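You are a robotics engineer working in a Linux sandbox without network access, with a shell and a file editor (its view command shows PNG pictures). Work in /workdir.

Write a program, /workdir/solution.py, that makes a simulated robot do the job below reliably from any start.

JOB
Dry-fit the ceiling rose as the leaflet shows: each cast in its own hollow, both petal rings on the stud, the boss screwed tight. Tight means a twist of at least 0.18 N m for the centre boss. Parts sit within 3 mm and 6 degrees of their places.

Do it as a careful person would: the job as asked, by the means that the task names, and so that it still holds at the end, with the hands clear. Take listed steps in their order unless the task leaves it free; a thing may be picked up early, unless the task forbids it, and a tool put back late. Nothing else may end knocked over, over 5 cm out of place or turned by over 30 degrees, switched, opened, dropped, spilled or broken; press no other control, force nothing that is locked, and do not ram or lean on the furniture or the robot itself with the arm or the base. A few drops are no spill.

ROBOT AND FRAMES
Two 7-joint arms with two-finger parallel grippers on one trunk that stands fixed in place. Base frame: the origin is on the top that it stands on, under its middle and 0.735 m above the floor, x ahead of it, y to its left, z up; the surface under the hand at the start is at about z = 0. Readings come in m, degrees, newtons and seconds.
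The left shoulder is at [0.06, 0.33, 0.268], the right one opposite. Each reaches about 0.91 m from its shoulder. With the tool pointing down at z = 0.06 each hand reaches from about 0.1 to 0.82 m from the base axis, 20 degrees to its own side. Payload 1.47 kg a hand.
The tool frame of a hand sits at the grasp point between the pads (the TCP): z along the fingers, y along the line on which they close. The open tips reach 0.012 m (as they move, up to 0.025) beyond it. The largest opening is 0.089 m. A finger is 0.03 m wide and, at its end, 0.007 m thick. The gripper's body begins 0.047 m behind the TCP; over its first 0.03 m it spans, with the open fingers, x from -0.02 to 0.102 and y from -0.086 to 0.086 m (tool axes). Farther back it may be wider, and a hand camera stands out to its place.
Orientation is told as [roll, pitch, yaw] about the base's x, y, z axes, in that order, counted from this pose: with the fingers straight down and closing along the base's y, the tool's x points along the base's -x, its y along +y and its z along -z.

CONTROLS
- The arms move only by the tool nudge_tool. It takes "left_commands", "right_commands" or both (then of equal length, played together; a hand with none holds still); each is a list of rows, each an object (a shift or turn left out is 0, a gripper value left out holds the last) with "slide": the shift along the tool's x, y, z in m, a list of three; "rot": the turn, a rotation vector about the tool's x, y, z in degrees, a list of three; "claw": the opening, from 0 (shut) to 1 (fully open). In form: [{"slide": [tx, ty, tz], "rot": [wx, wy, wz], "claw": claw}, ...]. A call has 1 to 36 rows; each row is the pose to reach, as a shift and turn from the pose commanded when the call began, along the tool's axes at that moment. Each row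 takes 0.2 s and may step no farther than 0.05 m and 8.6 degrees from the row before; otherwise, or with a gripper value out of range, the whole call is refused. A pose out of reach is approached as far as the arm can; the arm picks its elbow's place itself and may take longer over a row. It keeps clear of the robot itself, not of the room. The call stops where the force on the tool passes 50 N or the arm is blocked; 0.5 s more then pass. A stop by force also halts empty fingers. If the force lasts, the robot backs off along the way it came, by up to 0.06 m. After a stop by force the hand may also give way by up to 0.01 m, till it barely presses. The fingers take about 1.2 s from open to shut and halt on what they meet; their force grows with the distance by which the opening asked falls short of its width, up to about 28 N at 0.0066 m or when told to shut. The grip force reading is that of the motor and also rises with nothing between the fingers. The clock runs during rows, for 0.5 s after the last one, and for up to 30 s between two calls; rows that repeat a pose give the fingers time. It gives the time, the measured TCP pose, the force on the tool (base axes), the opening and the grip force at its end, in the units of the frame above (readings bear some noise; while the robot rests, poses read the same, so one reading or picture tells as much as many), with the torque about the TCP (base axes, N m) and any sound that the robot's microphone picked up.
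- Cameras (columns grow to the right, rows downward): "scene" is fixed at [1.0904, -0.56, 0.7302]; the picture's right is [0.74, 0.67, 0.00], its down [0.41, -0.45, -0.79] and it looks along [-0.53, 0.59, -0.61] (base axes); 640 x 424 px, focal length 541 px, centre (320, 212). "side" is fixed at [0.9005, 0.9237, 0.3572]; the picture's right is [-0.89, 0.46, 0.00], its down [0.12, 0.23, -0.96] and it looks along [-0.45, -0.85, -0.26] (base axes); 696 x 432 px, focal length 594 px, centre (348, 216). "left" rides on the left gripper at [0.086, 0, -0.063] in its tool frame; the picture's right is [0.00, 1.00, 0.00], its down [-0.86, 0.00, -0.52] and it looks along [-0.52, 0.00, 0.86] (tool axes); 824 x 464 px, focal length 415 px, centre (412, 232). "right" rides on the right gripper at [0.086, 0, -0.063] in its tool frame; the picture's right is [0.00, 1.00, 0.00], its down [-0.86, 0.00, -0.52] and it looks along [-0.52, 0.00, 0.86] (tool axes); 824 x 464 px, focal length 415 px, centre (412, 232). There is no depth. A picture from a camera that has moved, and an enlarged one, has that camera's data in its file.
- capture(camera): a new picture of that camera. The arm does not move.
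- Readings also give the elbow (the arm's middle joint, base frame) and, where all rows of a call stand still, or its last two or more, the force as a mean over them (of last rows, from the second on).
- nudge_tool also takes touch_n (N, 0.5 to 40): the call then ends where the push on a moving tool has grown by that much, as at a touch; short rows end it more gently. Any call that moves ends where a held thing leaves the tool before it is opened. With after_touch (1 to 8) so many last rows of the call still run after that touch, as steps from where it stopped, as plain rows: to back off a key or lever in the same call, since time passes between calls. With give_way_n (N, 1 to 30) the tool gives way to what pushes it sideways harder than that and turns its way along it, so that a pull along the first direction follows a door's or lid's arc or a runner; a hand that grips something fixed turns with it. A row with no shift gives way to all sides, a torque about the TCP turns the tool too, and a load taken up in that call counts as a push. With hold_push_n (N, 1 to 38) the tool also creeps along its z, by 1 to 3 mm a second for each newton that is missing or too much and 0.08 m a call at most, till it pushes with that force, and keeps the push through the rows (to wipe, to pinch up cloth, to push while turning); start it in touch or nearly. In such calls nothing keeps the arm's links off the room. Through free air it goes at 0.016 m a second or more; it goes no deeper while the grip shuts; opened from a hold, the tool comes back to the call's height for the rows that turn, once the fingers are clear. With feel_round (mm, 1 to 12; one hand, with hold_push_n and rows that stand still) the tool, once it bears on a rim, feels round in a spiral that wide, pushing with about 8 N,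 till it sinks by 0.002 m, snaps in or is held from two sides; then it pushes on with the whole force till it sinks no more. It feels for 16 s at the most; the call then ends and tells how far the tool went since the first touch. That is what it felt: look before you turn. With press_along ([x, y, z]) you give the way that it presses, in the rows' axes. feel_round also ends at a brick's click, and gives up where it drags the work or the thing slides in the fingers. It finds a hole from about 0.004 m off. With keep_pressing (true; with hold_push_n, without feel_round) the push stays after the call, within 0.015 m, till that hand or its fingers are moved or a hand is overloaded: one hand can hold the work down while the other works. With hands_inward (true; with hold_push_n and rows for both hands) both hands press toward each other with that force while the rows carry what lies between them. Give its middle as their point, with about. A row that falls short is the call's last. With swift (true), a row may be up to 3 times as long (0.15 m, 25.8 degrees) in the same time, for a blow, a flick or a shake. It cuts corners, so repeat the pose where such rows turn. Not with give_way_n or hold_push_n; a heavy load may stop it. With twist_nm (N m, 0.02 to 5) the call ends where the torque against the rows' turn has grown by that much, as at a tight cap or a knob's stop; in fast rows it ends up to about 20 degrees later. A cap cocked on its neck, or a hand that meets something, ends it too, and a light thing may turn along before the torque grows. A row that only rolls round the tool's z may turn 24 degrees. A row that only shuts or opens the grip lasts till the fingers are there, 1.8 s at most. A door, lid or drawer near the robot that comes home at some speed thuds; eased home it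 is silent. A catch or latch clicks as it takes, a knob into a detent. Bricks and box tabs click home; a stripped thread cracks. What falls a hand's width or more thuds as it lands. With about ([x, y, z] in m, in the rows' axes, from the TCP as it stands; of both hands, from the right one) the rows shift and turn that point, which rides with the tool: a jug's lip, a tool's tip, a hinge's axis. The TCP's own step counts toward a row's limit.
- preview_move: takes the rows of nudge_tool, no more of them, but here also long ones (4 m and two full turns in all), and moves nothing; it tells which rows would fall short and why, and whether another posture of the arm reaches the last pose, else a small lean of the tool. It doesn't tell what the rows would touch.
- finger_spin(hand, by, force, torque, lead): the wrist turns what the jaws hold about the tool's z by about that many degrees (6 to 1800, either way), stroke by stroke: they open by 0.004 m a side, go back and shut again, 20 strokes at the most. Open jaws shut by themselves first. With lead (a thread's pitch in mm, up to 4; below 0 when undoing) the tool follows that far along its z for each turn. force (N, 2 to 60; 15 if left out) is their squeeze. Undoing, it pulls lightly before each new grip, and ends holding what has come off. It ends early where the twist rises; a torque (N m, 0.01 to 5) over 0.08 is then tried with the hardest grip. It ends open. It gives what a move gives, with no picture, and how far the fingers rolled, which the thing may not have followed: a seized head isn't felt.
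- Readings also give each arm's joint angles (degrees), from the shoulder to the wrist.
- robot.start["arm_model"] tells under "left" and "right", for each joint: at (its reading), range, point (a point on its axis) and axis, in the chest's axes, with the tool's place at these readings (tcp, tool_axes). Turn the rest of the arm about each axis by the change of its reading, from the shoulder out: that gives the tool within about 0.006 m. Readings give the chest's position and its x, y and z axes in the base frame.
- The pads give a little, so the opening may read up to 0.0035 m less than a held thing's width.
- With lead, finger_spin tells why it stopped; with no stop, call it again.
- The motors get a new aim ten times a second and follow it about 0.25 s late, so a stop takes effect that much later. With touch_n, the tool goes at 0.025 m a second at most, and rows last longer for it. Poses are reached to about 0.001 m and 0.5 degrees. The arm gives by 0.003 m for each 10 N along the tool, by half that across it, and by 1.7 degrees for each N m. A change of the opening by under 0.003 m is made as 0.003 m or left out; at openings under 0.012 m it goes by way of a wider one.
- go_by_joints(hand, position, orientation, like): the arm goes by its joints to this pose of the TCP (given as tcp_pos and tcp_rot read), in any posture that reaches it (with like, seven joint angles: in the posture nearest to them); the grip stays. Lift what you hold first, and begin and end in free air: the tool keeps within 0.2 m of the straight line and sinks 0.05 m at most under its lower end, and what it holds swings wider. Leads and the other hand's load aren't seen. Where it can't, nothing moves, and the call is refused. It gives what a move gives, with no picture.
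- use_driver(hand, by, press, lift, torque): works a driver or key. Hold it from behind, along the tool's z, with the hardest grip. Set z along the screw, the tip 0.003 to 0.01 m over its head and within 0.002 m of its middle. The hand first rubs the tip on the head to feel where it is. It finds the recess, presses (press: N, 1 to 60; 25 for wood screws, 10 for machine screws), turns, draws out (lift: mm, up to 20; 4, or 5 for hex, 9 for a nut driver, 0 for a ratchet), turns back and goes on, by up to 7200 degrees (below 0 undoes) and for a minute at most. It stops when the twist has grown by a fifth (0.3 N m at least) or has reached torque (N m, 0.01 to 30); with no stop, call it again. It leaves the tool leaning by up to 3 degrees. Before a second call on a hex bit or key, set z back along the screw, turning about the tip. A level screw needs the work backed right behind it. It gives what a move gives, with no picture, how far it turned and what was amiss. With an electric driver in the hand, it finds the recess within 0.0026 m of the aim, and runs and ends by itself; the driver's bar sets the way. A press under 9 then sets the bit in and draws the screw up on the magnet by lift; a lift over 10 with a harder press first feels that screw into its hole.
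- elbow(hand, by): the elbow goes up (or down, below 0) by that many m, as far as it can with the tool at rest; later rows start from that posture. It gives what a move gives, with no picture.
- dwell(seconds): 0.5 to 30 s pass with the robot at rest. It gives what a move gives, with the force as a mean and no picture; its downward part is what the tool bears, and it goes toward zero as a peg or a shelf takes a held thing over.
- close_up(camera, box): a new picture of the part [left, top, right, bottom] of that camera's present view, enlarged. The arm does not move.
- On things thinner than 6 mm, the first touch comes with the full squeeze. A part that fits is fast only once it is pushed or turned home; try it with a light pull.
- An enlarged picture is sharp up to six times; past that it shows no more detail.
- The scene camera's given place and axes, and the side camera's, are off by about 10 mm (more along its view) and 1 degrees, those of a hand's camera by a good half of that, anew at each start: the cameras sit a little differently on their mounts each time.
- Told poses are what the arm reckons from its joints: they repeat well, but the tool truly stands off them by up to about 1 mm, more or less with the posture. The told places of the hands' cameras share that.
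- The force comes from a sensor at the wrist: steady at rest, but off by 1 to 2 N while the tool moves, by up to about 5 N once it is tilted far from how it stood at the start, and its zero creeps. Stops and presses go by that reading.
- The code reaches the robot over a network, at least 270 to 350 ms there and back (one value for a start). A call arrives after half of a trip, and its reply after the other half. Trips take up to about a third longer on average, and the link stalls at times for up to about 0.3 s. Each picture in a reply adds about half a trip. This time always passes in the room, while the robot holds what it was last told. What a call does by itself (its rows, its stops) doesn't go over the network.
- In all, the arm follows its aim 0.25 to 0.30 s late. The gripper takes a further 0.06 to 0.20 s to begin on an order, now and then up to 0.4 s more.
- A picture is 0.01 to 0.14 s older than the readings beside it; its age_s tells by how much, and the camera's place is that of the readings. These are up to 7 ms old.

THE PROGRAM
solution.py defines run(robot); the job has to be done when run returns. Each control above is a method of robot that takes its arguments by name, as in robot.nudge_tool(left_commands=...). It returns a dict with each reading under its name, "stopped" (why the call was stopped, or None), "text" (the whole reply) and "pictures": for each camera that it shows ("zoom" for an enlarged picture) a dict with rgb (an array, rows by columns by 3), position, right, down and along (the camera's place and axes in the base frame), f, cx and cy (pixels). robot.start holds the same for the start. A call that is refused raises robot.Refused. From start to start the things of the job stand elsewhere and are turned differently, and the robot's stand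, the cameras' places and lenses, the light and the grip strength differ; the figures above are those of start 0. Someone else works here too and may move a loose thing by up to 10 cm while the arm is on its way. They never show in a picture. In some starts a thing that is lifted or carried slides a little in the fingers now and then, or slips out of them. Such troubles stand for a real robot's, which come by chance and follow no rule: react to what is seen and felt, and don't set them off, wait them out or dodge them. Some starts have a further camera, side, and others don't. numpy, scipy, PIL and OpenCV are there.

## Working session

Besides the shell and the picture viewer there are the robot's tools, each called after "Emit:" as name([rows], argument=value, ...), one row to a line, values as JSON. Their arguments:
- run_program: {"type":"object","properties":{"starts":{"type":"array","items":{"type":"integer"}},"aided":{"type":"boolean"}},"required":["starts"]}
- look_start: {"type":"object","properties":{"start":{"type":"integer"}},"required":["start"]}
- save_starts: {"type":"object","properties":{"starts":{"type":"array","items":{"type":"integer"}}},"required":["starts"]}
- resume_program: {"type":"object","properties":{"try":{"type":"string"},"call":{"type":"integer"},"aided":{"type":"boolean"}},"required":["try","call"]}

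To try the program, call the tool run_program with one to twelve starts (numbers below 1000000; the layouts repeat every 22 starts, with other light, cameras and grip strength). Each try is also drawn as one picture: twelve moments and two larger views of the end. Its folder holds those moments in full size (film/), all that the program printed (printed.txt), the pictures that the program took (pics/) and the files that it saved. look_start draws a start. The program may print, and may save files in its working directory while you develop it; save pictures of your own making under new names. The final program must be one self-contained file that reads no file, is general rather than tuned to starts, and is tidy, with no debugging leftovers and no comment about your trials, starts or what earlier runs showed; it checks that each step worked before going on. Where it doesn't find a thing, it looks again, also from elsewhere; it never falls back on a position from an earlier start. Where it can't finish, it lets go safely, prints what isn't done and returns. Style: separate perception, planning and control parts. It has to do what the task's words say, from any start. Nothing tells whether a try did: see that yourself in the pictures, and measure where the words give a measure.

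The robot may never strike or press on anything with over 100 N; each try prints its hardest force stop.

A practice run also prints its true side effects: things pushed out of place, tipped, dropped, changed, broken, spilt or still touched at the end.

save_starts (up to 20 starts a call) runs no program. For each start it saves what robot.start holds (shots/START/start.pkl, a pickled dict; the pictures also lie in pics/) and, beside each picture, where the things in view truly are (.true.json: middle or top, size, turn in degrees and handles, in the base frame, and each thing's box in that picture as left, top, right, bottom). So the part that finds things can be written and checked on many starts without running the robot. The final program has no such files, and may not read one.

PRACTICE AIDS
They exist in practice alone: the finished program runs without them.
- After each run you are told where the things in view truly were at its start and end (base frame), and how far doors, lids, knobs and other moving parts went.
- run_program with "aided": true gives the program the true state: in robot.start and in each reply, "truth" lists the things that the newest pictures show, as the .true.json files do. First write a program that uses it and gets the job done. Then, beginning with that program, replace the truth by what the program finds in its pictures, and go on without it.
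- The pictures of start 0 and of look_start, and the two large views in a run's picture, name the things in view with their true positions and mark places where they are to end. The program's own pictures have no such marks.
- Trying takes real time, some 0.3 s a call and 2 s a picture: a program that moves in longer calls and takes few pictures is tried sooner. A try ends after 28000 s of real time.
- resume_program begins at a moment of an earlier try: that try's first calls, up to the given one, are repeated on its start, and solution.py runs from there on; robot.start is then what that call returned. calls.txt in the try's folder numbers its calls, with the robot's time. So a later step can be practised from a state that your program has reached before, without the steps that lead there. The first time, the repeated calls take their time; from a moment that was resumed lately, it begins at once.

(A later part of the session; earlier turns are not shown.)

Emit:
run_program(starts=[50,55,42,44,52,56,36,41,46,57,38], aided=true)

```text
start 50: the program ran to its end; ended at 1075 s after 470 calls; force stops 0; side effects: none; picture: runs/033_start50/film.png
truly, at the start (base frame, m): broad leaf cast middle [0.449, 0.046, 0.019], turned -132.0 degrees; slim leaf cast middle [0.352, 0.143, 0.019], turned -138.0 degrees; flower cast middle [0.919, -0.318, 0.019], turned 127.0 degrees; beaded border cast middle [0.813, -0.297, 0.019], turned -133.0 degrees; broad leaf cast middle [0.396, 0.099, 0.019], turned -139.0 degrees; slim leaf cast middle [0.339, 0.238, 0.019], turned 138.0 degrees; flower cast middle [0.569, -0.458, 0.019], turned 44.0 degrees; beaded border cast middle [0.765, -0.345, 0.019], turned -136.0 degrees; broad leaf cast middle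 [0.363, -0.049, 0.019], turned 165.0 degrees; slim leaf cast middle [0.281, 0.072, 0.019], turned -131.0 degrees; flower cast middle [0.651, -0.349, 0.019], turned 81.0 degrees; beaded border cast middle [0.925, -0.417, 0.019], turned 136.0 degrees; broad leaf cast middle [0.318, 0.021, 0.019], turned -130.0 degrees; slim leaf cast middle [0.116, -0.039, 0.01], turned 126.0 degrees; flower cast middle [0.786, -0.557, 0.019], turned -74.0 degrees; beaded border cast middle [0.648, -0.542, 0.019], turned 32.0 degrees
truly, at the end (base frame, m): broad leaf cast middle [0.585, -0.245, 0.031], turned -45.0 degrees; slim leaf cast middle [0.458, -0.191, 0.031], turned -180.0 degrees; flower cast middle [0.399, -0.191, 0.031], turned 61.0 degrees; beaded border cast middle [0.442, -0.103, 0.031], turned 135.0 degrees; broad leaf cast middle [0.477, -0.136, 0.031], turned 135.0 degrees; slim leaf cast middle [0.531, -0.117, 0.031], turned 89.0 degrees; flower cast middle [0.531, -0.321, 0.031], turned 31.0 degrees; beaded border cast middle [0.62, -0.103, 0.031], turned 45.0 degrees; broad leaf cast middle [0.584, -0.137, 0.031], turned 45.0 degrees; slim leaf cast middle [0.531, -0.264, 0.031], turned -90.0 degrees; flower cast middle [0.53, -0.06, 0.031], turned 30.0 degrees; beaded border cast middle [0.443, -0.279, 0.031], turned -135.0 degrees; broad leaf cast middle [0.476, -0.245, 0.031], turned -135.0 degrees; slim leaf cast middle [0.603, -0.191, 0.031], turned 0.0 degrees; flower cast middle [0.661, -0.191, 0.031], turned 0.0 degrees; beaded border cast middle [0.62, -0.279, 0.031], turned -45.0 degrees
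Hitch: the fingers missed the flower
Done: the rose is fitted and the boss is tight.

start 55: the program ran to its end; ended at 1024 s after 468 calls; force stops 0; side effects: none; picture: runs/033_start55/film.png
truly, at the start (base frame, m): broad leaf cast middle [0.444, 0.021, 0.019], turned -37.0 degrees; slim leaf cast middle [0.352, 0.143, 0.019], turned -138.0 degrees; flower cast middle [0.925, -0.325, 0.019], turned 170.0 degrees; beaded border cast middle [0.813, -0.268, 0.019], turned -166.0 degrees; broad leaf cast middle [0.404, 0.105, 0.019], turned -143.0 degrees; slim leaf cast middle [0.278, 0.243, 0.011], turned -114.0 degrees; flower cast middle [0.884, -0.409, 0.019], turned -105.0 degrees; beaded border cast middle [0.765, -0.345, 0.019], turned -136.0 degrees; broad leaf cast middle [0.371, -0.032, 0.019], turned -137.0 degrees; slim leaf cast middle [0.281, 0.072, 0.019], turned -131.0 degrees; flower cast middle [0.869, -0.473, 0.019], turned 52.0 degrees; beaded border cast middle [0.717, -0.393, 0.019], turned -134.0 degrees; broad leaf cast middle [0.318, 0.021, 0.019], turned -130.0 degrees; slim leaf cast middle [0.494, 0.109, 0.019], turned 138.0 degrees; flower cast middle [0.641, -0.449, 0.019], turned -44.0 degrees; beaded border cast middle [0.647, -0.559, 0.016], turned -132.0 degrees
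truly, at the end (base frame, m): broad leaf cast middle [0.584, -0.244, 0.031], turned -45.0 degrees; slim leaf cast middle [0.531, -0.264, 0.031], turned -90.0 degrees; flower cast middle [0.4, -0.191, 0.031], turned 0.0 degrees; beaded border cast middle [0.619, -0.103, 0.031], turned 45.0 degrees; broad leaf cast middle [0.585, -0.137, 0.031], turned 45.0 degrees; slim leaf cast middle [0.603, -0.191, 0.031], turned 0.0 degrees; flower cast middle [0.531, -0.06, 0.031], turned 30.0 degrees; beaded border cast middle [0.442, -0.102, 0.031], turned 135.0 degrees; broad leaf cast middle [0.477, -0.136, 0.031], turned 135.0 degrees; slim leaf cast middle [0.457, -0.19, 0.031], turned -180.0 degrees; flower cast middle [0.531, -0.322, 0.031], turned -30.0 degrees; beaded border cast middle [0.618, -0.28, 0.031], turned -45.0 degrees; broad leaf cast middle [0.478, -0.244, 0.031], turned -133.0 degrees; slim leaf cast middle [0.531, -0.117, 0.031], turned 90.0 degrees; flower cast middle [0.662, -0.191, 0.031], turned -61.0 degrees; beaded border cast middle [0.442, -0.279, 0.031], turned -135.0 degrees
Hitch: the broad leaf was not between the fingers
Hitch: the beaded border would not go home
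Done: the rose is fitted and the boss is tight.

start 42: the program ran to its end; ended at 864 s after 379 calls; force stops 0; side effects: none; picture: runs/033_start42/film.png
truly, at the start (base frame, m): broad leaf cast middle [0.449, 0.046, 0.019], turned -132.0 degrees; slim leaf cast middle [0.352, 0.143, 0.019], turned -138.0 degrees; flower cast middle [0.87, -0.443, 0.019], turned 161.0 degrees; beaded border cast middle [0.813, -0.297, 0.019], turned -133.0 degrees; broad leaf cast middle [0.396, 0.099, 0.019], turned -139.0 degrees; slim leaf cast middle [0.332, 0.226, 0.019], turned 52.0 degrees; flower cast middle [0.668, -0.556, 0.019], turned -77.0 degrees; beaded border cast middle [0.765, -0.345, 0.019], turned -136.0 degrees; broad leaf cast middle [0.385, -0.032, 0.019], turned 34.0 degrees; slim leaf cast middle [0.281, 0.072, 0.019], turned -131.0 degrees; flower cast middle [0.743, -0.524, 0.019], turned -20.0 degrees; beaded border cast middle [0.717, -0.393, 0.019], turned -134.0 degrees; broad leaf cast middle [0.318, 0.021, 0.019], turned -130.0 degrees; slim leaf cast middle [0.136, -0.024, 0.019], turned 1.0 degrees; flower cast middle [0.741, -0.604, 0.019], turned 5.0 degrees; beaded border cast middle [0.669, -0.441, 0.019], turned -137.0 degrees
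truly, at the end (base frame, m): broad leaf cast middle [0.585, -0.245, 0.031], turned -45.0 degrees; slim leaf cast middle [0.457, -0.191, 0.031], turned 180.0 degrees; flower cast middle [0.531, -0.321, 0.031], turned 90.0 degrees; beaded border cast middle [0.619, -0.103, 0.031], turned 45.0 degrees; broad leaf cast middle [0.477, -0.245, 0.031], turned -135.0 degrees; slim leaf cast middle [0.603, -0.191, 0.031], turned 0.0 degrees; flower cast middle [0.531, -0.06, 0.031], turned 90.0 degrees; beaded border cast middle [0.442, -0.102, 0.031], turned 135.0 degrees; broad leaf cast middle [0.584, -0.137, 0.031], turned 45.0 degrees; slim leaf cast middle [0.531, -0.264, 0.031], turned -89.0 degrees; flower cast middle [0.399, -0.19, 0.031], turned 1.0 degrees; beaded border cast middle [0.442, -0.279, 0.031], turned -135.0 degrees; broad leaf cast middle [0.477, -0.136, 0.031], turned 135.0 degrees; slim leaf cast middle [0.531, -0.117, 0.031], turned 90.0 degrees; flower cast middle [0.662, -0.19, 0.031], turned 2.0 degrees; beaded border cast middle [0.619, -0.279, 0.031], turned -44.0 degrees
Done: the rose is fitted and the boss is tight.

start 44: the program ran to its end; ended at 907 s after 422 calls; force stops 0; side effects: none; picture: runs/033_start44/film.png
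truly, at the start (base frame, m): broad leaf cast middle [0.6, 0.265, 0.019], turned -177.0 degrees; slim leaf cast middle [0.6, 0.402, 0.019], turned 177.0 degrees; flower cast middle [0.687, -0.177, 0.016], turned 166.0 degrees; beaded border cast middle [0.615, -0.234, 0.019], turned -178.0 degrees; broad leaf cast middle [0.6, 0.34, 0.019], turned 176.0 degrees; slim leaf cast middle [0.301, 0.421, 0.01], turned 97.0 degrees; flower cast middle [0.426, -0.334, 0.019], turned -93.0 degrees; beaded border cast middle [0.547, -0.235, 0.019], turned 179.0 degrees; broad leaf cast middle [0.49, 0.265, 0.019], turned 178.0 degrees; slim leaf cast middle [0.5, 0.402, 0.019], turned -176.0 degrees; flower cast middle [0.352, -0.322, 0.019], turned 99.0 degrees; beaded border cast middle [0.489, -0.33, 0.019], turned 175.0 degrees; broad leaf cast middle [0.49, 0.34, 0.019], turned -175.0 degrees; slim leaf cast middle [0.666, 0.266, 0.019], turned -102.0 degrees; flower cast middle [0.43, -0.394, 0.019], turned -76.0 degrees; beaded border cast middle [0.386, -0.166, 0.019], turned -100.0 degrees
truly, at the end (base frame, m): broad leaf cast middle [0.566, 0.04, 0.031], turned 0.0 degrees; slim leaf cast middle [0.542, 0.092, 0.031], turned 45.0 degrees; flower cast middle [0.582, 0.134, 0.031], turned 167.0 degrees; beaded border cast middle [0.364, 0.04, 0.031], turned 180.0 degrees; broad leaf cast middle [0.49, 0.117, 0.031], turned 90.0 degrees; slim leaf cast middle [0.439, -0.011, 0.031], turned -135.0 degrees; flower cast middle [0.583, -0.053, 0.031], turned -104.0 degrees; beaded border cast middle [0.489, 0.165, 0.031], turned 90.0 degrees; broad leaf cast middle [0.49, -0.036, 0.031], turned -90.0 degrees; slim leaf cast middle [0.437, 0.092, 0.031], turned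 135.0 degrees; flower cast middle [0.396, 0.133, 0.031], turned 139.0 degrees; beaded border cast middle [0.491, -0.086, 0.033], turned -89.0 degrees; broad leaf cast middle [0.414, 0.04, 0.031], turned 180.0 degrees; slim leaf cast middle [0.541, -0.011, 0.031], turned -45.0 degrees; flower cast middle [0.397, -0.053, 0.031], turned -134.0 degrees; beaded border cast middle [0.615, 0.039, 0.031], turned 0.0 degrees
Hitch: the broad leaf was not between the fingers
Done: the rose is fitted and the boss is tight.

start 52: the program ran to its end; ended at 974 s after 445 calls; force stops 0; side effects: none; picture: runs/033_start52/film.png
truly, at the start (base frame, m): broad leaf cast middle [0.6, 0.215, 0.019], turned -177.0 degrees; slim leaf cast middle [0.6, 0.352, 0.019], turned 177.0 degrees; flower cast middle [0.557, -0.21, 0.019], turned -110.0 degrees; beaded border cast middle [0.628, -0.403, 0.019], turned 162.0 degrees; broad leaf cast middle [0.6, 0.29, 0.019], turned 176.0 degrees; slim leaf cast middle [0.3, 0.332, 0.01], turned 76.0 degrees; flower cast middle [0.477, -0.433, 0.019], turned -125.0 degrees; beaded border cast middle [0.331, -0.363, 0.019], turned -14.0 degrees; broad leaf cast middle [0.49, 0.215, 0.019], turned 178.0 degrees; slim leaf cast middle [0.5, 0.352, 0.019], turned -176.0 degrees; flower cast middle [0.535, -0.267, 0.019], turned -67.0 degrees; beaded border cast middle [0.479, -0.285, 0.019], turned -179.0 degrees; broad leaf cast middle [0.49, 0.29, 0.019], turned -175.0 degrees; slim leaf cast middle [0.35, 0.449, 0.017], turned 99.0 degrees; flower cast middle [0.543, -0.351, 0.019], turned -40.0 degrees; beaded border cast middle [0.411, -0.285, 0.019], turned 178.0 degrees
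truly, at the end (base frame, m): broad leaf cast middle [0.566, -0.01, 0.031], turned 0.0 degrees; slim leaf cast middle [0.438, 0.042, 0.031], turned 135.0 degrees; flower cast middle [0.397, 0.083, 0.031], turned -45.0 degrees; beaded border cast middle [0.49, 0.116, 0.031], turned 90.0 degrees; broad leaf cast middle [0.414, -0.01, 0.031], turned 180.0 degrees; slim leaf cast middle [0.541, -0.061, 0.031], turned -45.0 degrees; flower cast middle [0.583, -0.102, 0.031], turned -165.0 degrees; beaded border cast middle [0.615, -0.01, 0.031], turned 0.0 degrees; broad leaf cast middle [0.49, 0.066, 0.031], turned 90.0 degrees; slim leaf cast middle [0.541, 0.042, 0.031], turned 45.0 degrees; flower cast middle [0.583, 0.084, 0.031], turned -135.0 degrees; beaded border cast middle [0.49, -0.135, 0.031], turned -90.0 degrees; broad leaf cast middle [0.491, -0.086, 0.031], turned -90.0 degrees; slim leaf cast middle [0.438, -0.062, 0.031], turned -136.0 degrees; flower cast middle [0.397, -0.102, 0.031], turned 44.0 degrees; beaded border cast middle [0.365, -0.009, 0.031], turned 180.0 degrees
Hitch: the slim leaf would not go home
Hitch: the beaded border would not go home
Done: the rose is fitted and the boss is tight.

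start 56: the program ran to its end; ended at 891 s after 397 calls; force stops 0; side effects: none; picture: runs/033_start56/film.png
truly, at the start (base frame, m): broad leaf cast middle [0.6, 0.165, 0.019], turned -177.0 degrees; slim leaf cast middle [0.6, 0.302, 0.019], turned 177.0 degrees; flower cast middle [0.602, -0.474, 0.019], turned 158.0 degrees; beaded border cast middle [0.615, -0.335, 0.019], turned -178.0 degrees; broad leaf cast middle [0.6, 0.24, 0.019], turned 176.0 degrees; slim leaf cast middle [0.577, 0.383, 0.019], turned -108.0 degrees; flower cast middle [0.437, -0.443, 0.019], turned -173.0 degrees; beaded border cast middle [0.547, -0.335, 0.019], turned 179.0 degrees; broad leaf cast middle [0.49, 0.165, 0.019], turned 178.0 degrees; slim leaf cast middle [0.5, 0.302, 0.019], turned -176.0 degrees; flower cast middle [0.343, -0.272, 0.019], turned 24.0 degrees; beaded border cast middle [0.479, -0.335, 0.019], turned -179.0 degrees; broad leaf cast middle [0.49, 0.24, 0.019], turned -175.0 degrees; slim leaf cast middle [0.297, 0.295, 0.01], turned -62.0 degrees; flower cast middle [0.322, -0.491, 0.019], turned 147.0 degrees; beaded border cast middle [0.327, -0.394, 0.019], turned -107.0 degrees
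truly, at the end (base frame, m): broad leaf cast middle [0.49, -0.137, 0.031], turned -91.0 degrees; slim leaf cast middle [0.542, -0.008, 0.031], turned 45.0 degrees; flower cast middle [0.397, -0.153, 0.031], turned 166.0 degrees; beaded border cast middle [0.49, -0.185, 0.031], turned -90.0 degrees; broad leaf cast middle [0.567, -0.06, 0.031], turned 0.0 degrees; slim leaf cast middle [0.541, -0.112, 0.031], turned -44.0 degrees; flower cast middle [0.583, 0.033, 0.031], turned -15.0 degrees; beaded border cast middle [0.615, -0.061, 0.031], turned 0.0 degrees; broad leaf cast middle [0.415, -0.059, 0.031], turned -180.0 degrees; slim leaf cast middle [0.439, -0.008, 0.031], turned 135.0 degrees; flower cast middle [0.397, 0.033, 0.031], turned 136.0 degrees; beaded border cast middle [0.49, 0.065, 0.031], turned 90.0 degrees; broad leaf cast middle [0.49, 0.016, 0.031], turned 90.0 degrees; slim leaf cast middle [0.439, -0.112, 0.031], turned -135.0 degrees; flower cast middle [0.583, -0.152, 0.031], turned 136.0 degrees; beaded border cast middle [0.365, -0.059, 0.031], turned -180.0 degrees
Done: the rose is fitted and the boss is tight.

start 36: the program ran to its end; ended at 894 s after 390 calls; force stops 0; side effects: none; picture: runs/033_start36/film.png
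truly, at the start (base frame, m): broad leaf cast middle [0.6, 0.165, 0.019], turned -177.0 degrees; slim leaf cast middle [0.6, 0.302, 0.019], turned 177.0 degrees; flower cast middle [0.642, -0.493, 0.019], turned 105.0 degrees; beaded border cast middle [0.615, -0.334, 0.019], turned -178.0 degrees; broad leaf cast middle [0.6, 0.24, 0.019], turned 176.0 degrees; slim leaf cast middle [0.679, 0.235, 0.019], turned -78.0 degrees; flower cast middle [0.416, -0.457, 0.019], turned 138.0 degrees; beaded border cast middle [0.547, -0.335, 0.019], turned 179.0 degrees; broad leaf cast middle [0.49, 0.165, 0.019], turned 178.0 degrees; slim leaf cast middle [0.5, 0.302, 0.019], turned -176.0 degrees; flower cast middle [0.575, -0.457, 0.019], turned -171.0 degrees; beaded border cast middle [0.479, -0.335, 0.019], turned -179.0 degrees; broad leaf cast middle [0.49, 0.24, 0.019], turned -175.0 degrees; slim leaf cast middle [0.311, 0.397, 0.011], turned -149.0 degrees; flower cast middle [0.347, -0.485, 0.019], turned 114.0 degrees; beaded border cast middle [0.339, -0.349, 0.019], turned 93.0 degrees
truly, at the end (base frame, m): broad leaf cast middle [0.567, -0.06, 0.031], turned 0.0 degrees; slim leaf cast middle [0.543, -0.009, 0.031], turned 46.0 degrees; flower cast middle [0.397, 0.033, 0.031], turned -112.0 degrees; beaded border cast middle [0.491, 0.066, 0.031], turned 89.0 degrees; broad leaf cast middle [0.491, 0.016, 0.031], turned 90.0 degrees; slim leaf cast middle [0.543, -0.111, 0.031], turned -45.0 degrees; flower cast middle [0.398, -0.152, 0.031], turned 165.0 degrees; beaded border cast middle [0.366, -0.061, 0.031], turned 180.0 degrees; broad leaf cast middle [0.414, -0.06, 0.031], turned -180.0 degrees; slim leaf cast middle [0.439, -0.112, 0.031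], turned -134.0 degrees; flower cast middle [0.583, 0.033, 0.031], turned -75.0 degrees; beaded border cast middle [0.491, -0.185, 0.031], turned -90.0 degrees; broad leaf cast middle [0.491, -0.137, 0.031], turned -90.0 degrees; slim leaf cast middle [0.44, -0.009, 0.031], turned 135.0 degrees; flower cast middle [0.583, -0.153, 0.031], turned 75.0 degrees; beaded border cast middle [0.616, -0.059, 0.031], turned 0.0 degrees
Hitch: the broad leaf slipped out of the fingers
Done: the rose is fitted and the boss is tight.

start 41: the program ran to its end; ended at 985 s after 442 calls; force stops 0; side effects: none; picture: runs/033_start41/film.png
truly, at the start (base frame, m): broad leaf cast middle [0.6, 0.165, 0.019], turned -177.0 degrees; slim leaf cast middle [0.6, 0.302, 0.019], turned 177.0 degrees; flower cast middle [0.353, -0.487, 0.019], turned 48.0 degrees; beaded border cast middle [0.674, -0.359, 0.019], turned 176.0 degrees; broad leaf cast middle [0.6, 0.24, 0.019], turned 176.0 degrees; slim leaf cast middle [0.287, 0.388, 0.011], turned 93.0 degrees; flower cast middle [0.605, -0.471, 0.019], turned -71.0 degrees; beaded border cast middle [0.547, -0.335, 0.019], turned 179.0 degrees; broad leaf cast middle [0.49, 0.165, 0.019], turned 178.0 degrees; slim leaf cast middle [0.5, 0.302, 0.019], turned -176.0 degrees; flower cast middle [0.335, -0.35, 0.019], turned 111.0 degrees; beaded border cast middle [0.478, -0.408, 0.019], turned -168.0 degrees; broad leaf cast middle [0.49, 0.24, 0.019], turned -175.0 degrees; slim leaf cast middle [0.326, 0.245, 0.019], turned -51.0 degrees; flower cast middle [0.386, -0.369, 0.019], turned 158.0 degrees; beaded border cast middle [0.432, -0.251, 0.019], turned -93.0 degrees
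truly, at the end (base frame, m): broad leaf cast middle [0.567, -0.06, 0.031], turned 1.0 degrees; slim leaf cast middle [0.543, -0.007, 0.031], turned 45.0 degrees; flower cast middle [0.397, 0.034, 0.031], turned -45.0 degrees; beaded border cast middle [0.365, -0.059, 0.031], turned -180.0 degrees; broad leaf cast middle [0.415, -0.059, 0.031], turned -180.0 degrees; slim leaf cast middle [0.439, -0.111, 0.031], turned -136.0 degrees; flower cast middle [0.584, 0.034, 0.031], turned 45.0 degrees; beaded border cast middle [0.49, 0.066, 0.031], turned 90.0 degrees; broad leaf cast middle [0.491, -0.136, 0.031], turned -90.0 degrees; slim leaf cast middle [0.439, -0.007, 0.031], turned 135.0 degrees; flower cast middle [0.398, -0.152, 0.031], turned 47.0 degrees; beaded border cast middle [0.616, -0.06, 0.031], turned 0.0 degrees; broad leaf cast middle [0.491, 0.018, 0.031], turned 90.0 degrees; slim leaf cast middle [0.542, -0.111, 0.031], turned -44.0 degrees; flower cast middle [0.583, -0.152, 0.031], turned 76.0 degrees; beaded border cast middle [0.491, -0.184, 0.031], turned -90.0 degrees
Hitch: the slim leaf was not between the fingers
Done: the rose is fitted and the boss is tight.

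start 46: the program ran to its end; ended at 864 s after 387 calls; force stops 0; side effects: none; picture: runs/033_start46/film.png
truly, at the start (base frame, m): broad leaf cast middle [0.6, 0.165, 0.019], turned -177.0 degrees; slim leaf cast middle [0.6, 0.302, 0.019], turned 177.0 degrees; flower cast middle [0.482, -0.403, 0.019], turned 37.0 degrees; beaded border cast middle [0.633, -0.307, 0.019], turned 175.0 degrees; broad leaf cast middle [0.598, 0.251, 0.019], turned 177.0 degrees; slim leaf cast middle [0.674, 0.347, 0.019], turned -72.0 degrees; flower cast middle [0.334, -0.41, 0.019], turned 176.0 degrees; beaded border cast middle [0.547, -0.335, 0.019], turned 179.0 degrees; broad leaf cast middle [0.485, 0.151, 0.019], turned 55.0 degrees; slim leaf cast middle [0.5, 0.302, 0.019], turned -176.0 degrees; flower cast middle [0.482, -0.483, 0.019], turned -103.0 degrees; beaded border cast middle [0.337, -0.479, 0.019], turned -91.0 degrees; broad leaf cast middle [0.49, 0.24, 0.019], turned -175.0 degrees; slim leaf cast middle [0.41, 0.343, 0.019], turned -34.0 degrees; flower cast middle [0.34, -0.276, 0.019], turned 67.0 degrees; beaded border cast middle [0.411, -0.335, 0.019], turned 178.0 degrees
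truly, at the end (base frame, m): broad leaf cast middle [0.49, -0.137, 0.031], turned -90.0 degrees; slim leaf cast middle [0.542, -0.008, 0.031], turned 45.0 degrees; flower cast middle [0.397, 0.033, 0.031], turned 76.0 degrees; beaded border cast middle [0.364, -0.06, 0.031], turned 180.0 degrees; broad leaf cast middle [0.49, 0.016, 0.031], turned 90.0 degrees; slim leaf cast middle [0.542, -0.111, 0.031], turned -45.0 degrees; flower cast middle [0.397, -0.152, 0.031], turned 166.0 degrees; beaded border cast middle [0.615, -0.06, 0.031], turned 0.0 degrees; broad leaf cast middle [0.566, -0.059, 0.031], turned 0.0 degrees; slim leaf cast middle [0.439, -0.008, 0.031], turned 135.0 degrees; flower cast middle [0.583, -0.153, 0.031], turned -44.0 degrees; beaded border cast middle [0.489, -0.185, 0.031], turned -90.0 degrees; broad leaf cast middle [0.415, -0.06, 0.031], turned -180.0 degrees; slim leaf cast middle [0.439, -0.111, 0.031], turned -135.0 degrees; flower cast middle [0.583, 0.033, 0.031], turned 163.0 degrees; beaded border cast middle [0.49, 0.065, 0.031], turned 90.0 degrees
Done: the rose is fitted and the boss is tight.

start 57: the program ran to its end; ended at 883 s after 392 calls; force stops 0; side effects: none; picture: runs/033_start57/film.png
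truly, at the start (base frame, m): broad leaf cast middle [0.6, 0.165, 0.019], turned -177.0 degrees; slim leaf cast middle [0.576, 0.301, 0.019], turned -33.0 degrees; flower cast middle [0.594, -0.497, 0.019], turned 107.0 degrees; beaded border cast middle [0.612, -0.386, 0.019], turned -12.0 degrees; broad leaf cast middle [0.6, 0.24, 0.019], turned 176.0 degrees; slim leaf cast middle [0.671, 0.37, 0.019], turned -99.0 degrees; flower cast middle [0.488, -0.494, 0.019], turned 130.0 degrees; beaded border cast middle [0.547, -0.335, 0.019], turned 179.0 degrees; broad leaf cast middle [0.49, 0.165, 0.019], turned 178.0 degrees; slim leaf cast middle [0.5, 0.302, 0.019], turned -176.0 degrees; flower cast middle [0.333, -0.471, 0.019], turned 125.0 degrees; beaded border cast middle [0.489, -0.36, 0.019], turned -175.0 degrees; broad leaf cast middle [0.49, 0.24, 0.019], turned -175.0 degrees; slim leaf cast middle [0.422, 0.363, 0.019], turned -59.0 degrees; flower cast middle [0.409, -0.485, 0.019], turned 13.0 degrees; beaded border cast middle [0.354, -0.377, 0.019], turned -114.0 degrees
truly, at the end (base frame, m): broad leaf cast middle [0.567, -0.06, 0.031], turned 0.0 degrees; slim leaf cast middle [0.542, -0.008, 0.031], turned 45.0 degrees; flower cast middle [0.397, 0.034, 0.031], turned 135.0 degrees; beaded border cast middle [0.616, -0.059, 0.031], turned 0.0 degrees; broad leaf cast middle [0.491, -0.136, 0.031], turned -90.0 degrees; slim leaf cast middle [0.542, -0.111, 0.031], turned -45.0 degrees; flower cast middle [0.582, 0.034, 0.031], turned -135.0 degrees; beaded border cast middle [0.365, -0.06, 0.031], turned 180.0 degrees; broad leaf cast middle [0.414, -0.061, 0.031], turned -180.0 degrees; slim leaf cast middle [0.439, -0.112, 0.031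], turned -135.0 degrees; flower cast middle [0.583, -0.152, 0.031], turned 135.0 degrees; beaded border cast middle [0.49, 0.066, 0.031], turned 90.0 degrees; broad leaf cast middle [0.491, 0.017, 0.031], turned 90.0 degrees; slim leaf cast middle [0.438, -0.009, 0.031], turned 135.0 degrees; flower cast middle [0.398, -0.152, 0.031], turned -14.0 degrees; beaded border cast middle [0.491, -0.185, 0.031], turned -90.0 degrees
Done: the rose is fitted and the boss is tight.

start 38: the program ran to its end; ended at 1048 s after 457 calls; force stops 0; side effects: none; picture: runs/033_start38/film.png
truly, at the start (base frame, m): broad leaf cast middle [0.6, 0.165, 0.019], turned -177.0 degrees; slim leaf cast middle [0.6, 0.302, 0.019], turned 177.0 degrees; flower cast middle [0.668, -0.491, 0.019], turned 115.0 degrees; beaded border cast middle [0.615, -0.335, 0.019], turned -178.0 degrees; broad leaf cast middle [0.6, 0.24, 0.019], turned 176.0 degrees; slim leaf cast middle [0.343, 0.34, 0.019], turned 15.0 degrees; flower cast middle [0.581, -0.464, 0.019], turned -17.0 degrees; beaded border cast middle [0.547, -0.335, 0.019], turned 179.0 degrees; broad leaf cast middle [0.49, 0.165, 0.019], turned 178.0 degrees; slim leaf cast middle [0.5, 0.302, 0.019], turned -176.0 degrees; flower cast middle [0.33, -0.334, 0.019], turned 125.0 degrees; beaded border cast middle [0.479, -0.335, 0.019], turned -179.0 degrees; broad leaf cast middle [0.47, 0.236, 0.019], turned -153.0 degrees; slim leaf cast middle [0.661, 0.358, 0.019], turned -108.0 degrees; flower cast middle [0.33, -0.486, 0.019], turned 179.0 degrees; beaded border cast middle [0.345, -0.415, 0.019], turned 76.0 degrees
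truly, at the end (base frame, m): broad leaf cast middle [0.489, 0.017, 0.031], turned 90.0 degrees; slim leaf cast middle [0.438, -0.009, 0.031], turned 135.0 degrees; flower cast middle [0.583, -0.153, 0.031], turned 17.0 degrees; beaded border cast middle [0.615, -0.059, 0.031], turned 0.0 degrees; broad leaf cast middle [0.49, -0.136, 0.031], turned -90.0 degrees; slim leaf cast middle [0.437, -0.112, 0.031], turned -135.0 degrees; flower cast middle [0.583, 0.033, 0.031], turned 106.0 degrees; beaded border cast middle [0.491, -0.186, 0.031], turned -90.0 degrees; broad leaf cast middle [0.567, -0.06, 0.031], turned 0.0 degrees; slim leaf cast middle [0.541, -0.009, 0.031], turned 45.0 degrees; flower cast middle [0.397, -0.153, 0.031], turned 106.0 degrees; beaded border cast middle [0.49, 0.066, 0.031], turned 90.0 degrees; broad leaf cast middle [0.413, -0.06, 0.031], turned -179.0 degrees; slim leaf cast middle [0.542, -0.112, 0.031], turned -46.0 degrees; flower cast middle [0.398, 0.032, 0.031], turned -45.0 degrees; beaded border cast middle [0.364, -0.06, 0.031], turned 180.0 degrees
Hitch: the slim leaf was not between the fingers
Hitch: the beaded border would not go home
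Done: the rose is fitted and the boss is tight.
```

```bash
cd /workdir && ./lg 033_start44 'plate fit\|BETWEEN\|CHECK\|SEEN\|TRUE\|SPIN\|STRAY\|PLAN' 200 | tail -50
```

```text
[ 500] HOME flower 1 False [-0.7 -0.1  0.1  0.1  0.   0.6] sc 0.73 n 39 misfit 0.7
[ 514] HOVER held [ 1.1 -0.2 -0.   0.  -0.5  0.3] 0.82
[ 514] HOVER plate [ 0.3  0.1 -0.2  0.  -0.   0.1]
[ 519] DOWN short 1.9 lateral [ 1.1838 -0.7376]
[ 522] HOME flower 0 False [-0.4  0.7  0.1  0.   0.  -0. ] sc 0.88 n 31 misfit 0.9
[ 535] HOVER held [-1.5  0.8  0.1  0.2  0.   1. ] 0.83
[ 535] HOVER plate [-0.5  0.1 -0.1  0.1  0.1  0.2]
[ 541] DOWN short 1.1 lateral [0.3569 0.259 ]
[ 544] HOME beaded border 3 False [ 0.8 -0.7 -0.   0.1 -0.2  0.5] sc 0.79 n 147 misfit 1.5
[ 559] HOVER held [ 0.1 -0.2 -0.  -0.2 -0.2 -0.8] 0.83
[ 559] HOVER plate [ 0.2  0.3  0.2 -0.1 -0.1 -0. ]
[ 565] DOWN short -0.1 lateral [ 0.6378 -0.0137]
[ 568] HOME beaded border 2 False [-0.1  0.9 -0.   0.2 -0.1 -0.5] sc 0.74 n 143 misfit 1.2
[ 584] HOVER held [ 0.5 -0.7  0.1  0.2  0.7  0.2] 0.87
[ 585] HOVER plate [-0.6 -1.  -1.1 -0.   0.  -0.1]
[ 589] DOWN short 0.5 lateral [-0.4751  0.2974]
[ 592] HOME beaded border 0 False [ 0.5 -0.5  0.2  0.  -0.  -0.3] sc 0.90 n 167 misfit 1.0
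[ 609] HOVER held [ 1.5 -0.6  0.1 -0.3  1.   0.1] 0.84
[ 609] HOVER plate [ 0.7  0.8  0.   0.  -0.  -0. ]
[ 615] DOWN short 0.5 lateral [-0.3276  0.4534]
[ 619] HOME beaded border 1 False [ 0.4 -0.   0.  -0.2 -0.2 -0.2] sc 0.85 n 168 misfit 0.6
[ 635] HOVER held [ 0.1 -0.3 -0.1  0.1 -0.4 -0.1] 0.86
[ 635] HOVER plate [ 0.1 -0.6  0.3  0.   0.1  0.1]
[ 642] DOWN short -0.4 lateral [-0.0709 -0.7708]
[ 645] HOME large petal ring 0 False [ 0.3 -0.2  0.1  0.1  0.1  0.2] sc 0.89 n 119 misfit 0.4
[ 664] HOVER held [-1.1 -0.6 -0.  -0.1  0.2  0.2] 0.82
[ 664] HOVER plate [ 0.7  0.5  0.1 -0.2 -0.1  0.2]
[ 672] DOWN short -0.4 lateral [0.2567 0.1336]
[ 677] HOME small petal ring 0 False [ 0.3 -0.2  0.   0.  -0.   0.1] sc 0.73 n 58 misfit 0.3
[ 695] HOVER held [ 0.3 -0.7  0.   0.1 -0.2  0.4] 0.73
[ 696] HOVER plate [-0.3  0.  -0.1  0.   0.1 -0.1]
[ 702] DOWN short -0.0 lateral [-0.7515 -0.1631]
[ 705] HOME boss 0 False [-1.1  0.4  0.1 -0.  -0.   0.7] sc 0.63 n 31 misfit 1.2
[ 862] HOME boss 0 True [-0.5  0.7  0.1 -0.  -0.  -0.3] sc 0.61 n 30 misfit 0.9
[ 869] REVIEW broad leaf 1 True [-0.1  0.3 -0.1  0.   0.1  0.1] sc 0.89 n 219 misfit 0.4
[ 869] REVIEW broad leaf 2 True [ 0.4  0.1  0.1  0.   0.  -0.4] sc 0.88 n 214 misfit 0.5
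[ 869] REVIEW broad leaf 3 True [ 0.3 -0.3  0.2 -0.2 -0.1 -0.9] sc 0.85 n 239 misfit 1.0
[ 869] REVIEW broad leaf 0 True [ 0.5 -0.   0.  -0.1 -0.3  0.1] sc 0.87 n 260 misfit 0.5
[ 869] REVIEW slim leaf 1 True [-0.7  0.4  0.6  0.1  0.1 -0.2] sc 0.83 n 184 misfit 1.0
[ 869] REVIEW slim leaf 0 True [ 0.4 -0.   0.3 -0.  -0.   0.4] sc 0.92 n 170 misfit 0.7
[ 869] REVIEW slim leaf 3 True [-0.2  0.6  0.4 -0.  -0.1 -0.3] sc 0.80 n 171 misfit 0.8
[ 869] REVIEW slim leaf 2 True [ 0.7  0.8  0.4  0.   0.  -0.3] sc 0.90 n 168 misfit 1.2
[ 869] REVIEW flower 2 True [-0.2  0.3  0.1 -0.1  0.1  0. ] sc 0.83 n 106 misfit 0.4
[ 869] REVIEW flower 3 True [ 0.5 -0.1  0.  -0.1 -0.1 -0.1] sc 0.79 n 103 misfit 0.5
[ 869] REVIEW flower 1 True [-0.6 -0.3  0.1  0.1  0.1  0.1] sc 0.83 n 106 misfit 0.7
[ 869] REVIEW flower 0 True [-0.6  0.6  0.1  0.1 -0.1 -0.1] sc 0.82 n 105 misfit 0.8
[ 869] REVIEW beaded border 3 True [ 1.4 -1.1  0.3 -0.  -0.4 -0.3] sc 0.80 n 502 misfit 2.2
[ 869] REVIEW beaded border 2 True [-0.2 -0.3 -0.5 -0.2  0.2 -0.3] sc 0.90 n 511 misfit 1.0
[ 869] REVIEW beaded border 0 True [ 0.2 -0.9 -0.6  0.  -0.7 -0.2] sc 0.87 n 558 misfit 1.3
[ 869] REVIEW beaded border 1 True [-0.1 -0.  -0.7  0.3 -0.1 -0.3] sc 0.90 n 498 misfit 1.0
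```

```bash
cd /workdir && cat src/k_job.py
```

```text
# ======================================================================================
# The job
# ======================================================================================

TIGHT = 0.26  # N m, with a margin over the 0.18 that the boss needs
STROKE = 150
STUD_SEARCH = at_height(np.vstack([(0, 0), circle(1.6 * MM, 6), circle(3.1 * MM, 11)]), 0)


@dataclass
class Load:
    """A part in a hand, with its pose in the tool's frame."""
    hand: str
    part: Part
    width: float


class Job:
    def __init__(self, robot):
        self.hands = Hands(robot)
        self.bench = None
        self.active = None
        self.load = None
        self.failed_grips = []
        self.searches = 0
        self.surveyed = self.tight = self.inspected = False

    def reach(self, hand):
        """What the arm can do once the other one, if it is at work, has made way."""
        bench, other = self.bench, other_hand(hand)
        other_joints = self.hands.joints(other)
        if self.active == other:
            other_joints = Reach(bench, other, other_joints, self.hands.joints(hand)).parked()
        if self.load and self.load.hand == other:
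            bench = replace(bench, parts=[*bench.parts, self.carried()])
        return Reach(bench, hand, self.hands.joints(hand), other_joints)

    def carried(self):
        """The load where it is now."""
        return Part(self.load.part.shape, self.hands.tool(self.load.hand) @ self.load.part.pose)

    def go(self, hand, goal):
        """Bring an arm to a posture through free air."""
        if self.active == other_hand(hand):
            self.go(self.active, self.reach(self.active).parked())
        self.active, barred = hand, []
        held = self.load.part if self.load and self.load.hand == hand else None
        for _ in range(4):
            path = Router(self.reach(hand), self.hands.opening(hand), held).route(goal, barred)
            if path is None:
                break
            for joints in path:
                start = self.hands.joints(hand)
                try:
                    stop = self.hands.go(hand, joints)
                except Hitch:
                    barred.append((start, joints))
                    break
                self.check_load()
                if stop:
                    raise Hitch(f"the {hand} arm was stopped: {stop}")
            else:
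                return
        raise Hitch(f"the {hand} arm found no way")

    def look_from(self, hand, postures):
        """A view from the first of these postures that the arm gets to, or None."""
        for joints in postures[:3]:
            try:
                self.go(hand, joints)
                return self.hands.look(hand)
            except Hitch:
                continue
        return None

    def views_from(self, postures, count):
        """So many views, each from the best of the postures after the views before it; by either hand."""
        views = []
        for hand in (self.active, other_hand(self.active)):
            while len(views) < count and (view := self.look_from(hand, postures(self.reach(hand), views))):
                views.append(view)
        return views

    def calibrate(self, hand):
        """Learn the hand camera's true mount, and the plate's place, from views of the plate."""
        tried, sights = [], []
        while len(sights) < 4 and len(tried) < 8:
            view = self.look_from(hand, plate_views(self.reach(hand), tried))
            if view is None:
                break
            tried.append(view)
            fit = find_plate(view, self.bench.plate, 0.06)
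            if fit is not None:
                sights.append((view, fit))
        if len(sights) < 3:
            raise Hitch(f"the {hand} camera did not get to see the plate")
        self.hands.mount_error[hand], self.bench.plate = calibrate_camera(sights)
        for view in tried:
            view.pose = view.told @ self.hands.mount_error[hand]
        return tried

    def first_look(self):
        """The bench roughly, and the view, from the first camera that shows the plate."""
        for camera in ("scene", "scene", "side", *HANDS):
            with contextlib.suppress(Hitch):
                view = self.hands.look(camera)
                if bench := first_impression(view):
                    return bench, view
        raise Hitch("the plate is not to be seen")

    def get_bearings(self):
        """Find the fixtures, calibrate both hands' cameras and list the parts."""
        bench, overview = self.first_look()
        self.bench, rough_plate = bench, bench.plate
        first = min(HANDS, key=lambda hand: np.linalg.norm(self.hands.tool(hand)[:2, 3] - bench.plate[:2, 3]))
        views = self.calibrate(first)
        correction = bench.plate @ inverse(rough_plate)
        overview.pose, bench.leaflet = correction @ overview.pose, correction @ bench.leaflet
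        bench.mat, bench.doubt = find_mat(views, bench.plate), 0.02
        facing = self.look_from(first, leaflet_views(self.reach(first)))
        bench.leaflet = find_leaflet([*views, facing or overview], bench.mat)
        bench.doubt = 0.003
        self.survey(0.06, views + self.calibrate(other_hand(first)))
        self.surveyed = True

    def survey(self, border, views=()):
        """Look over the mat and a border round it, and list the loose parts anew.
        While some are missing, look closer at the white spots that remain."""
        bench, views = self.bench, list(views)
        reaches = [self.reach(self.active), self.reach(other_hand(self.active))]
        for hand, joints in plan_survey(reaches, survey_points(bench, border), [view.pose for view in views]):
            views += filter(None, [self.look_from(hand, [joints])])
        bench.mat = find_mat(views, bench.plate)
        bench.parts = [part for part in bench.parts if bench.over_plate(part.middle)]
        spots = [spot for spot in notice_parts(bench, views) if not bench.over_plate(spot.place)]
        for _ in range(5):
            left_over = unexplained(bench, spots)
            log('SURVEY', len(bench.trusted()), len(bench.parts), [(spot.place[:2].round(2).tolist(), round(float(spot.sharpness), 2)) for spot in left_over[:3]])
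            if not left_over or len(bench.trusted()) == PART_COUNT:
                break
            place = left_over[0].place
            self.look_round(place)
            spots = [spot for spot in spots if np.linalg.norm(spot.place - place) > 0.03]

    def inspect_plate(self):
        review_plate(self.bench, self.views_from(plate_views, 3), self.tight)

    def look_round(self, place):
        """Look at a place from several sides, and list the parts there anew."""
        bench = self.bench
        self.hands.set_opening(self.active, FULL_OPENING)
        if bench.over_plate(place):
            self.inspect_plate()
        else:
            views = self.views_from(lambda reach, earlier: spot_views(reach, place, earlier), 2)
            bench.parts = [part for part in bench.parts
                           if part.seat is not None or np.linalg.norm(part.middle - place) > 0.03]
            notice_parts(bench, views)
            if stray := find_stray(bench, views, place):
                bench.parts.append(stray)

    def search(self, shape):
        """Look again for a kind of part that is missing or seems out of reach, each time more widely."""
        self.searches += 1
        log('SEARCH', shape.name, self.searches)
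        if self.searches % 2:
            for part in self.bench.loose(shape):
                if part.score < 0.6 or not self.bench.lacks(shape):
                    self.look_round(part.middle)
            self.inspect_plate()
        else:
            self.survey(min(0.04 * self.searches, 0.24))

    def choose(self, shape, view):
        """A part of this kind, and how to pick it and where to take it; first of all one in the view."""
        bench = self.bench
        parts = sorted(bench.loose(shape), key=lambda part: (
            part.sighting is not view, not bench.over_plate(part.middle), -part.score * odds_of(part.pose) ** 3))
        parts = parts[:len(bench.free_seats(shape))]
        transfers = Transfers(bench, [self.reach(hand) for hand in HANDS], self.failed_grips)
        for planner, part in itertools.product((transfers.to_seat, transfers.to_mat, transfers.to_other_hand), parts):
            if plan := planner(part):
                return part, *plan
        return None

    def line_up(self, shape):
        """Bring a hand over a part, till the plan from a close look at it begins where the hand is.
        Return that plan, or None if a part is missing or out of reach."""
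        hands, bench, view = self.hands, self.bench, None
        for _ in range(8):
            if bench.lacks(shape) or not (plan := self.choose(shape, view)):
                break
            part, pick, drop = plan
            log('PLAN', shape.name, part.middle, 'tilt %.0f sc %.2f' % (tilt_of(part.pose), part.score), pick.hand, 'tilts %.0f %.0f' % (tool_tilt(pick.tool(part)), tool_tilt(drop.pose @ pick.grip)), 'seat', drop.seat, 'open %.3f' % pick.opening)
            hands.set_opening(pick.hand, pick.opening)
            if part.sighting is view and close_poses(backed(pick.tool(part), APPROACH), hands.tool(pick.hand), 0.012, 9):
                return part, pick, drop
            self.go(pick.hand, pick.joints)
            view = hands.look(pick.hand)
            seen = refit(bench, part, [view])
            log('SEEN', seen.middle - part.middle, 'tilt %.1f sc %.2f' % (tilt_of(seen.pose), seen.score)); mark(view, seen)
            bench.parts = bench.others(part) + [seen] * bool(seen.score > 0.5)
            notice_parts(bench, [view])
            if not any(other.sighting is view for other in bench.loose(shape)):
                self.look_round(part.middle)
        return None

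    def grasp(self, part, pick):
        """Come in along the fingers and close them on the part."""
        hands, hand, tool = self.hands, pick.hand, pick.tool(part)
        self.failed_grips.append(tool)
        start = backed(tool, APPROACH)
        stop = hands.move(hand, [start, tool], touch_n=5)
        expected = Part(part.shape, inverse(hands.tool(hand)) @ part.pose)
        seen = None if stop else sight_held(expected, hands.look(hand), (2, 2, 0.3, 1, 1, 4))
        if seen: log('BETWEEN', tw(expected.pose, seen.pose), 'sc %.2f' % seen.score, 'arrival', hands.tool(hand)[:3, 3] - tool[:3, 3]); mark(None, Part(part.shape, hands.tool(hand) @ seen.pose))
        if stop or seen.score < 0.45 or np.linalg.norm(seen.middle - expected.middle) > 3.5 * MM:
            hands.move(hand, [start])
            raise Hitch(f"the {part.shape.name} was not between the fingers", part.middle)
        hands.shut(hand)
        if not hands.holds(hand, pick.width):
            hands.set_opening(hand, pick.opening)
            hands.move(hand, [start])
            raise Hitch(f"the fingers missed the {part.shape.name}", part.middle)
        self.bench.parts = self.bench.others(part)
        self.failed_grips.pop()
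        # The closing fingers centre the part and square it.
        held = Part(part.shape, inverse(pick.grip))
        offset = apply(inverse(hands.tool(hand)) @ tool, held.middle[None])[0] - held.middle
        self.load = Load(hand, Part(part.shape, shifted(held.pose, offset * (1, 0, 1))), pick.width)

    def pick_up(self, part, pick):
        self.grasp(part, pick)
        stop = self.hands.shift(pick.hand, LIFT * EZ, touch_n=15)
        self.check_load()
        if stop:
            self.hands.move(pick.hand, [pick.tool(part)])
            self.let_go()
            raise Hitch(f"the {part.shape.name} would not come up", part.middle)

    def check_load(self):
        load = self.load
        if load and not self.hands.holds(load.hand, load.width):
            self.load = None
            raise Hitch(f"the {load.part.shape.name} slipped out of the fingers", self.hands.tool(load.hand)[:3, 3])

    def withdraw(self, load):
        self.hands.set_opening(load.hand, load.width + RELEASE_SPARE)
        self.hands.move(load.hand, [backed(self.hands.aim(load.hand), APPROACH)])

    def let_go(self):
        load, self.load = self.load, None
        self.withdraw(load)

    def sight_load(self):
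        """Learn how the load lies in the fingers; return the view."""
        view = self.hands.look(self.load.hand)
        held = sight_held(self.load.part, view)
        log('HOVER held', tw(self.load.part.pose, held.pose), '%.2f' % held.score); mark(view, Part(held.shape, view.tool @ held.pose))
        if held.score < 0.4:
            raise Hitch(f"the {held.shape.name} has slid in the fingers")
        self.load.part = held
        return view

    def hand_over(self, drop):
        """Turn the load right side up: hold it out, take it with the other hand and set it down."""
        hands, given = self.hands, self.load
        self.go(given.hand, drop.joints)
        self.sight_load()
        self.active = drop.take.hand
        hands.set_opening(drop.take.hand, drop.take.opening)
        self.go(drop.take.hand, drop.take.joints)
        self.grasp(self.carried(), drop.take)
        self.withdraw(given)
        self.active = given.hand
        self.put_aside()

    def put_on_mat(self, drop):
        hands, hand, held = self.hands, self.load.hand, self.load.part
        self.go(hand, drop.joints)
        goal = drop.pose @ inverse(held.pose)
        hands.move(hand, [shifted(goal, 12 * MM * EZ)], touch_n=4) or hands.move(hand, [goal], MM, touch_n=4)
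        self.let_go()
        self.look_round(apply(drop.pose, held.shape.middle[None])[0])

    def aim(self, drop):
        """The tool's pose that seats its load, from a look at both load and plate."""
        bench = self.bench
        plate = sight_plate(bench, self.sight_load(), [self.carried()])
        log('HOVER plate', None if plate is None else tw(bench.plate, plate))
        if plate is None:
            raise Hitch("the plate is not where it was", bench.plate[:3, 3])
        goal = plate @ inverse(bench.plate) @ drop.pose @ inverse(self.load.part.pose)
        drop.pose = levelled(plate, PLATE_TOP) @ inverse(bench.plate) @ drop.pose
        bench.move_plate(plate)
        return goal

    def lower_into_seat(self, drop):
        """Bring the load down into its hollow or onto the stud, if need be by feel."""
        hands, hand, shape = self.hands, self.load.hand, self.load.part.shape
        self.go(hand, drop.joints)
        goal, entry = self.aim(drop), entry_depth(shape)
        goal = INJECT(goal)

        def short():
            self.check_load()
            return hands.tool(hand)[2, 3] - goal[2, 3]

        for offset in STUD_SEARCH if on_stud(shape) else STUD_SEARCH[:1]:
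            raised = shifted(hands.aim(hand), max(0, entry + 3 * MM - short()) * EZ)
            hands.move(hand, [raised, shifted(goal, offset + (entry + 3 * MM) * EZ)])
            hands.move(hand, [shifted(goal, offset - 3 * MM * EZ)], max(MM, entry / 25), touch_n=7 if on_stud(shape) else 4)
            log('DOWN short %.1f' % (short() * 1000), 'lateral', (hands.tool(hand)[:3, 3] - goal[:3, 3]) @ goal[:3, :2] * 1000)
            if short() < entry - 2.5 * MM:
                break
        for radius in (0.8 * MM, 1.5 * MM, 2.2 * MM):
            if 2 * MM < short() < entry + 2.5 * MM:
                hands.rub_round(hand, radius)
                log('FELT short %.1f' % (short() * 1000), 'lateral', (hands.tool(hand)[:3, 3] - goal[:3, 3]) @ goal[:3, :2] * 1000)
        if short() > 3.5 * MM:
            raise Hitch(f"the {shape.name} would not go home")

    def seen_home(self, part):
        """Whether the hand's camera, over a part that it has just left, shows it in its seat."""
        views = tied_to_plate(self.bench, [self.hands.look(self.active)], [part])
        return bool(views) and sits_home(self.bench, part, views, in_shade=True)

    def put_in_seat(self, drop):
        shape = self.load.part.shape
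        self.lower_into_seat(drop)
        self.let_go()
        part = Part(shape, drop.pose, seat=drop.seat)
        if not self.seen_home(part):
            raise Hitch(f"the {shape.name} is not seen in its seat", part.middle)
        self.bench.parts.append(part)

    def tighten(self):
        """Screw the boss down in strokes that keep the wrist near the middle of its range."""
        hands, bench = self.hands, self.bench
        boss = next(part for part in bench.seated() if part.shape is BOSS)
        postures = {hand: screwing_posture(self.reach(hand), boss.pose) for hand in (self.active, other_hand(self.active))}
        hand = max(postures, key=lambda hand: postures[hand][1])
        self.go(hand, postures[hand][0])
        hands.set_opening(hand, 2 * BOSS.high[0] + 16 * MM)
        plate = sight_plate(bench, hands.look(hand))
        if plate is None:
            raise Hitch("the plate is not where it was", bench.plate[:3, 3])
        offset = (plate @ inverse(bench.plate) @ boss.pose)[:3, 3] - boss.pose[:3, 3]
        bench.move_plate(plate)

        def round_boss():
            return shifted(screwing_pose(boss.pose, yaw_of(hands.aim(hand)) + 180), offset[2] * EZ)

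        stop = hands.move(hand, [backed(round_boss(), APPROACH), round_boss()], touch_n=5)
        lowest = bench.seat_pose(BOSS, 0)[2, 3] - THREAD_TURNS * THREAD_PITCH
        for _ in range(2 * THREAD_TURNS * 360 // STROKE):
            if stop:
                break
            hands.wind_back(hand, STROKE / 2)
            hands.move(hand, [round_boss()])
            degrees, stop = hands.spin(hand, STROKE, TIGHT)
            boss.pose[2, 3] = max(boss.pose[2, 3] - degrees / 360 * THREAD_PITCH, lowest)
            log('SPIN', degrees, stop)
        hands.move(hand, [backed(hands.aim(hand), APPROACH)])
        if not stop or "torque" not in stop:
            raise Hitch("the boss would not get tight", boss.middle)
        boss.pose[2, 3] = lowest
        if not self.seen_home(boss):
            raise Hitch("the boss is not seen down on the rings", boss.middle)
        self.tight = True

    def transfer(self, part, pick, drop):
        self.pick_up(part, pick)
        if drop.take:
            self.hand_over(drop)
        elif drop.seat is None:
            self.put_on_mat(drop)
        else:
            self.put_in_seat(drop)

    def put_aside(self):
        """Raise the load and set it down on a free place of the mat."""
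        hands, hand, held = self.hands, self.load.hand, self.load.part
        hands.shift(hand, max(0, 0.075 - hands.tool(hand)[2, 3]) * EZ)
        grip = Grips(inverse(held.pose)[None], np.array([self.load.width]), np.zeros(1))
        for way in (UPRIGHT, AS_IT_LIES):
            for _, drop, _ in Transfers(self.bench, []).rests(self.reach(hand), self.carried(), grip, self.bench.parts, way):
                return self.put_on_mat(drop)
        raise Hitch(f"no place to put the {held.shape.name} down")

    def recover(self, hitch):
        self.check_load()
        if self.load:
            self.put_aside()
        if hitch.place is not None:
            self.look_round(hitch.place * (1, 1, 0) + 0.02 * EZ)

    def take_step(self):
        """Do the next thing that is to be done."""
        if not self.surveyed:
            self.get_bearings()
        elif shape := self.bench.next_shape():
            if plan := self.line_up(shape):
                self.transfer(*plan)
            else:
                self.search(shape)
        elif not self.tight:
            self.tighten()
        else:
            self.inspect_plate()
            self.inspected = self.bench.next_shape() is None

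    def left_to_do(self):
        if not self.surveyed:
            return ["the plate and the parts were not found"]
        undone = [f"{len(seats)} x {shape.name} not in place" for shape in SEATS if (seats := self.bench.free_seats(shape))]
        undone += ["the boss is not tight"] * (not self.tight)
        return undone or ["the last look at the rose"] * (not self.inspected)

    def assemble(self):
        """Work through the steps, for as long as they get on."""
        hitch, most_seated, tries = None, 0, 0
        while self.left_to_do() and tries < 16:
            try:
                if hitch:
                    self.recover(hitch)
                hitch = None
                if self.surveyed: checkpoint(self)
                self.take_step()
            except (Hitch, ValueError, cv2.error) as trouble:  # the last two where a fit has nothing to work on
                print(f"Hitch: {trouble}")
                log('HITCH', repr(trouble))
                hitch = trouble if isinstance(trouble, Hitch) else Hitch(trouble)
            tries += 1
            if self.surveyed and len(self.bench.seated()) > most_seated:
                most_seated, tries, self.searches = len(self.bench.seated()), 0, 0

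    def finish(self):
        """Let go of any load where it is borne, and take the hands clear."""
        with contextlib.suppress(Hitch):
            self.check_load()
            if self.load:
                self.put_aside()
        with contextlib.suppress(Hitch):
            if self.load:
                self.hands.shift(self.load.hand, -self.hands.tool(self.load.hand)[2, 3] * EZ, touch_n=4)
                self.let_go()
            if self.active:
                self.go(self.active, self.reach(self.active).parked())


def run(robot):
    job = Job(robot)
    job.assemble()
    job.finish()
    undone = job.left_to_do()
    print("Not done: " + "; ".join(undone) if undone else "Done: the rose is fitted and the boss is tight.")
```

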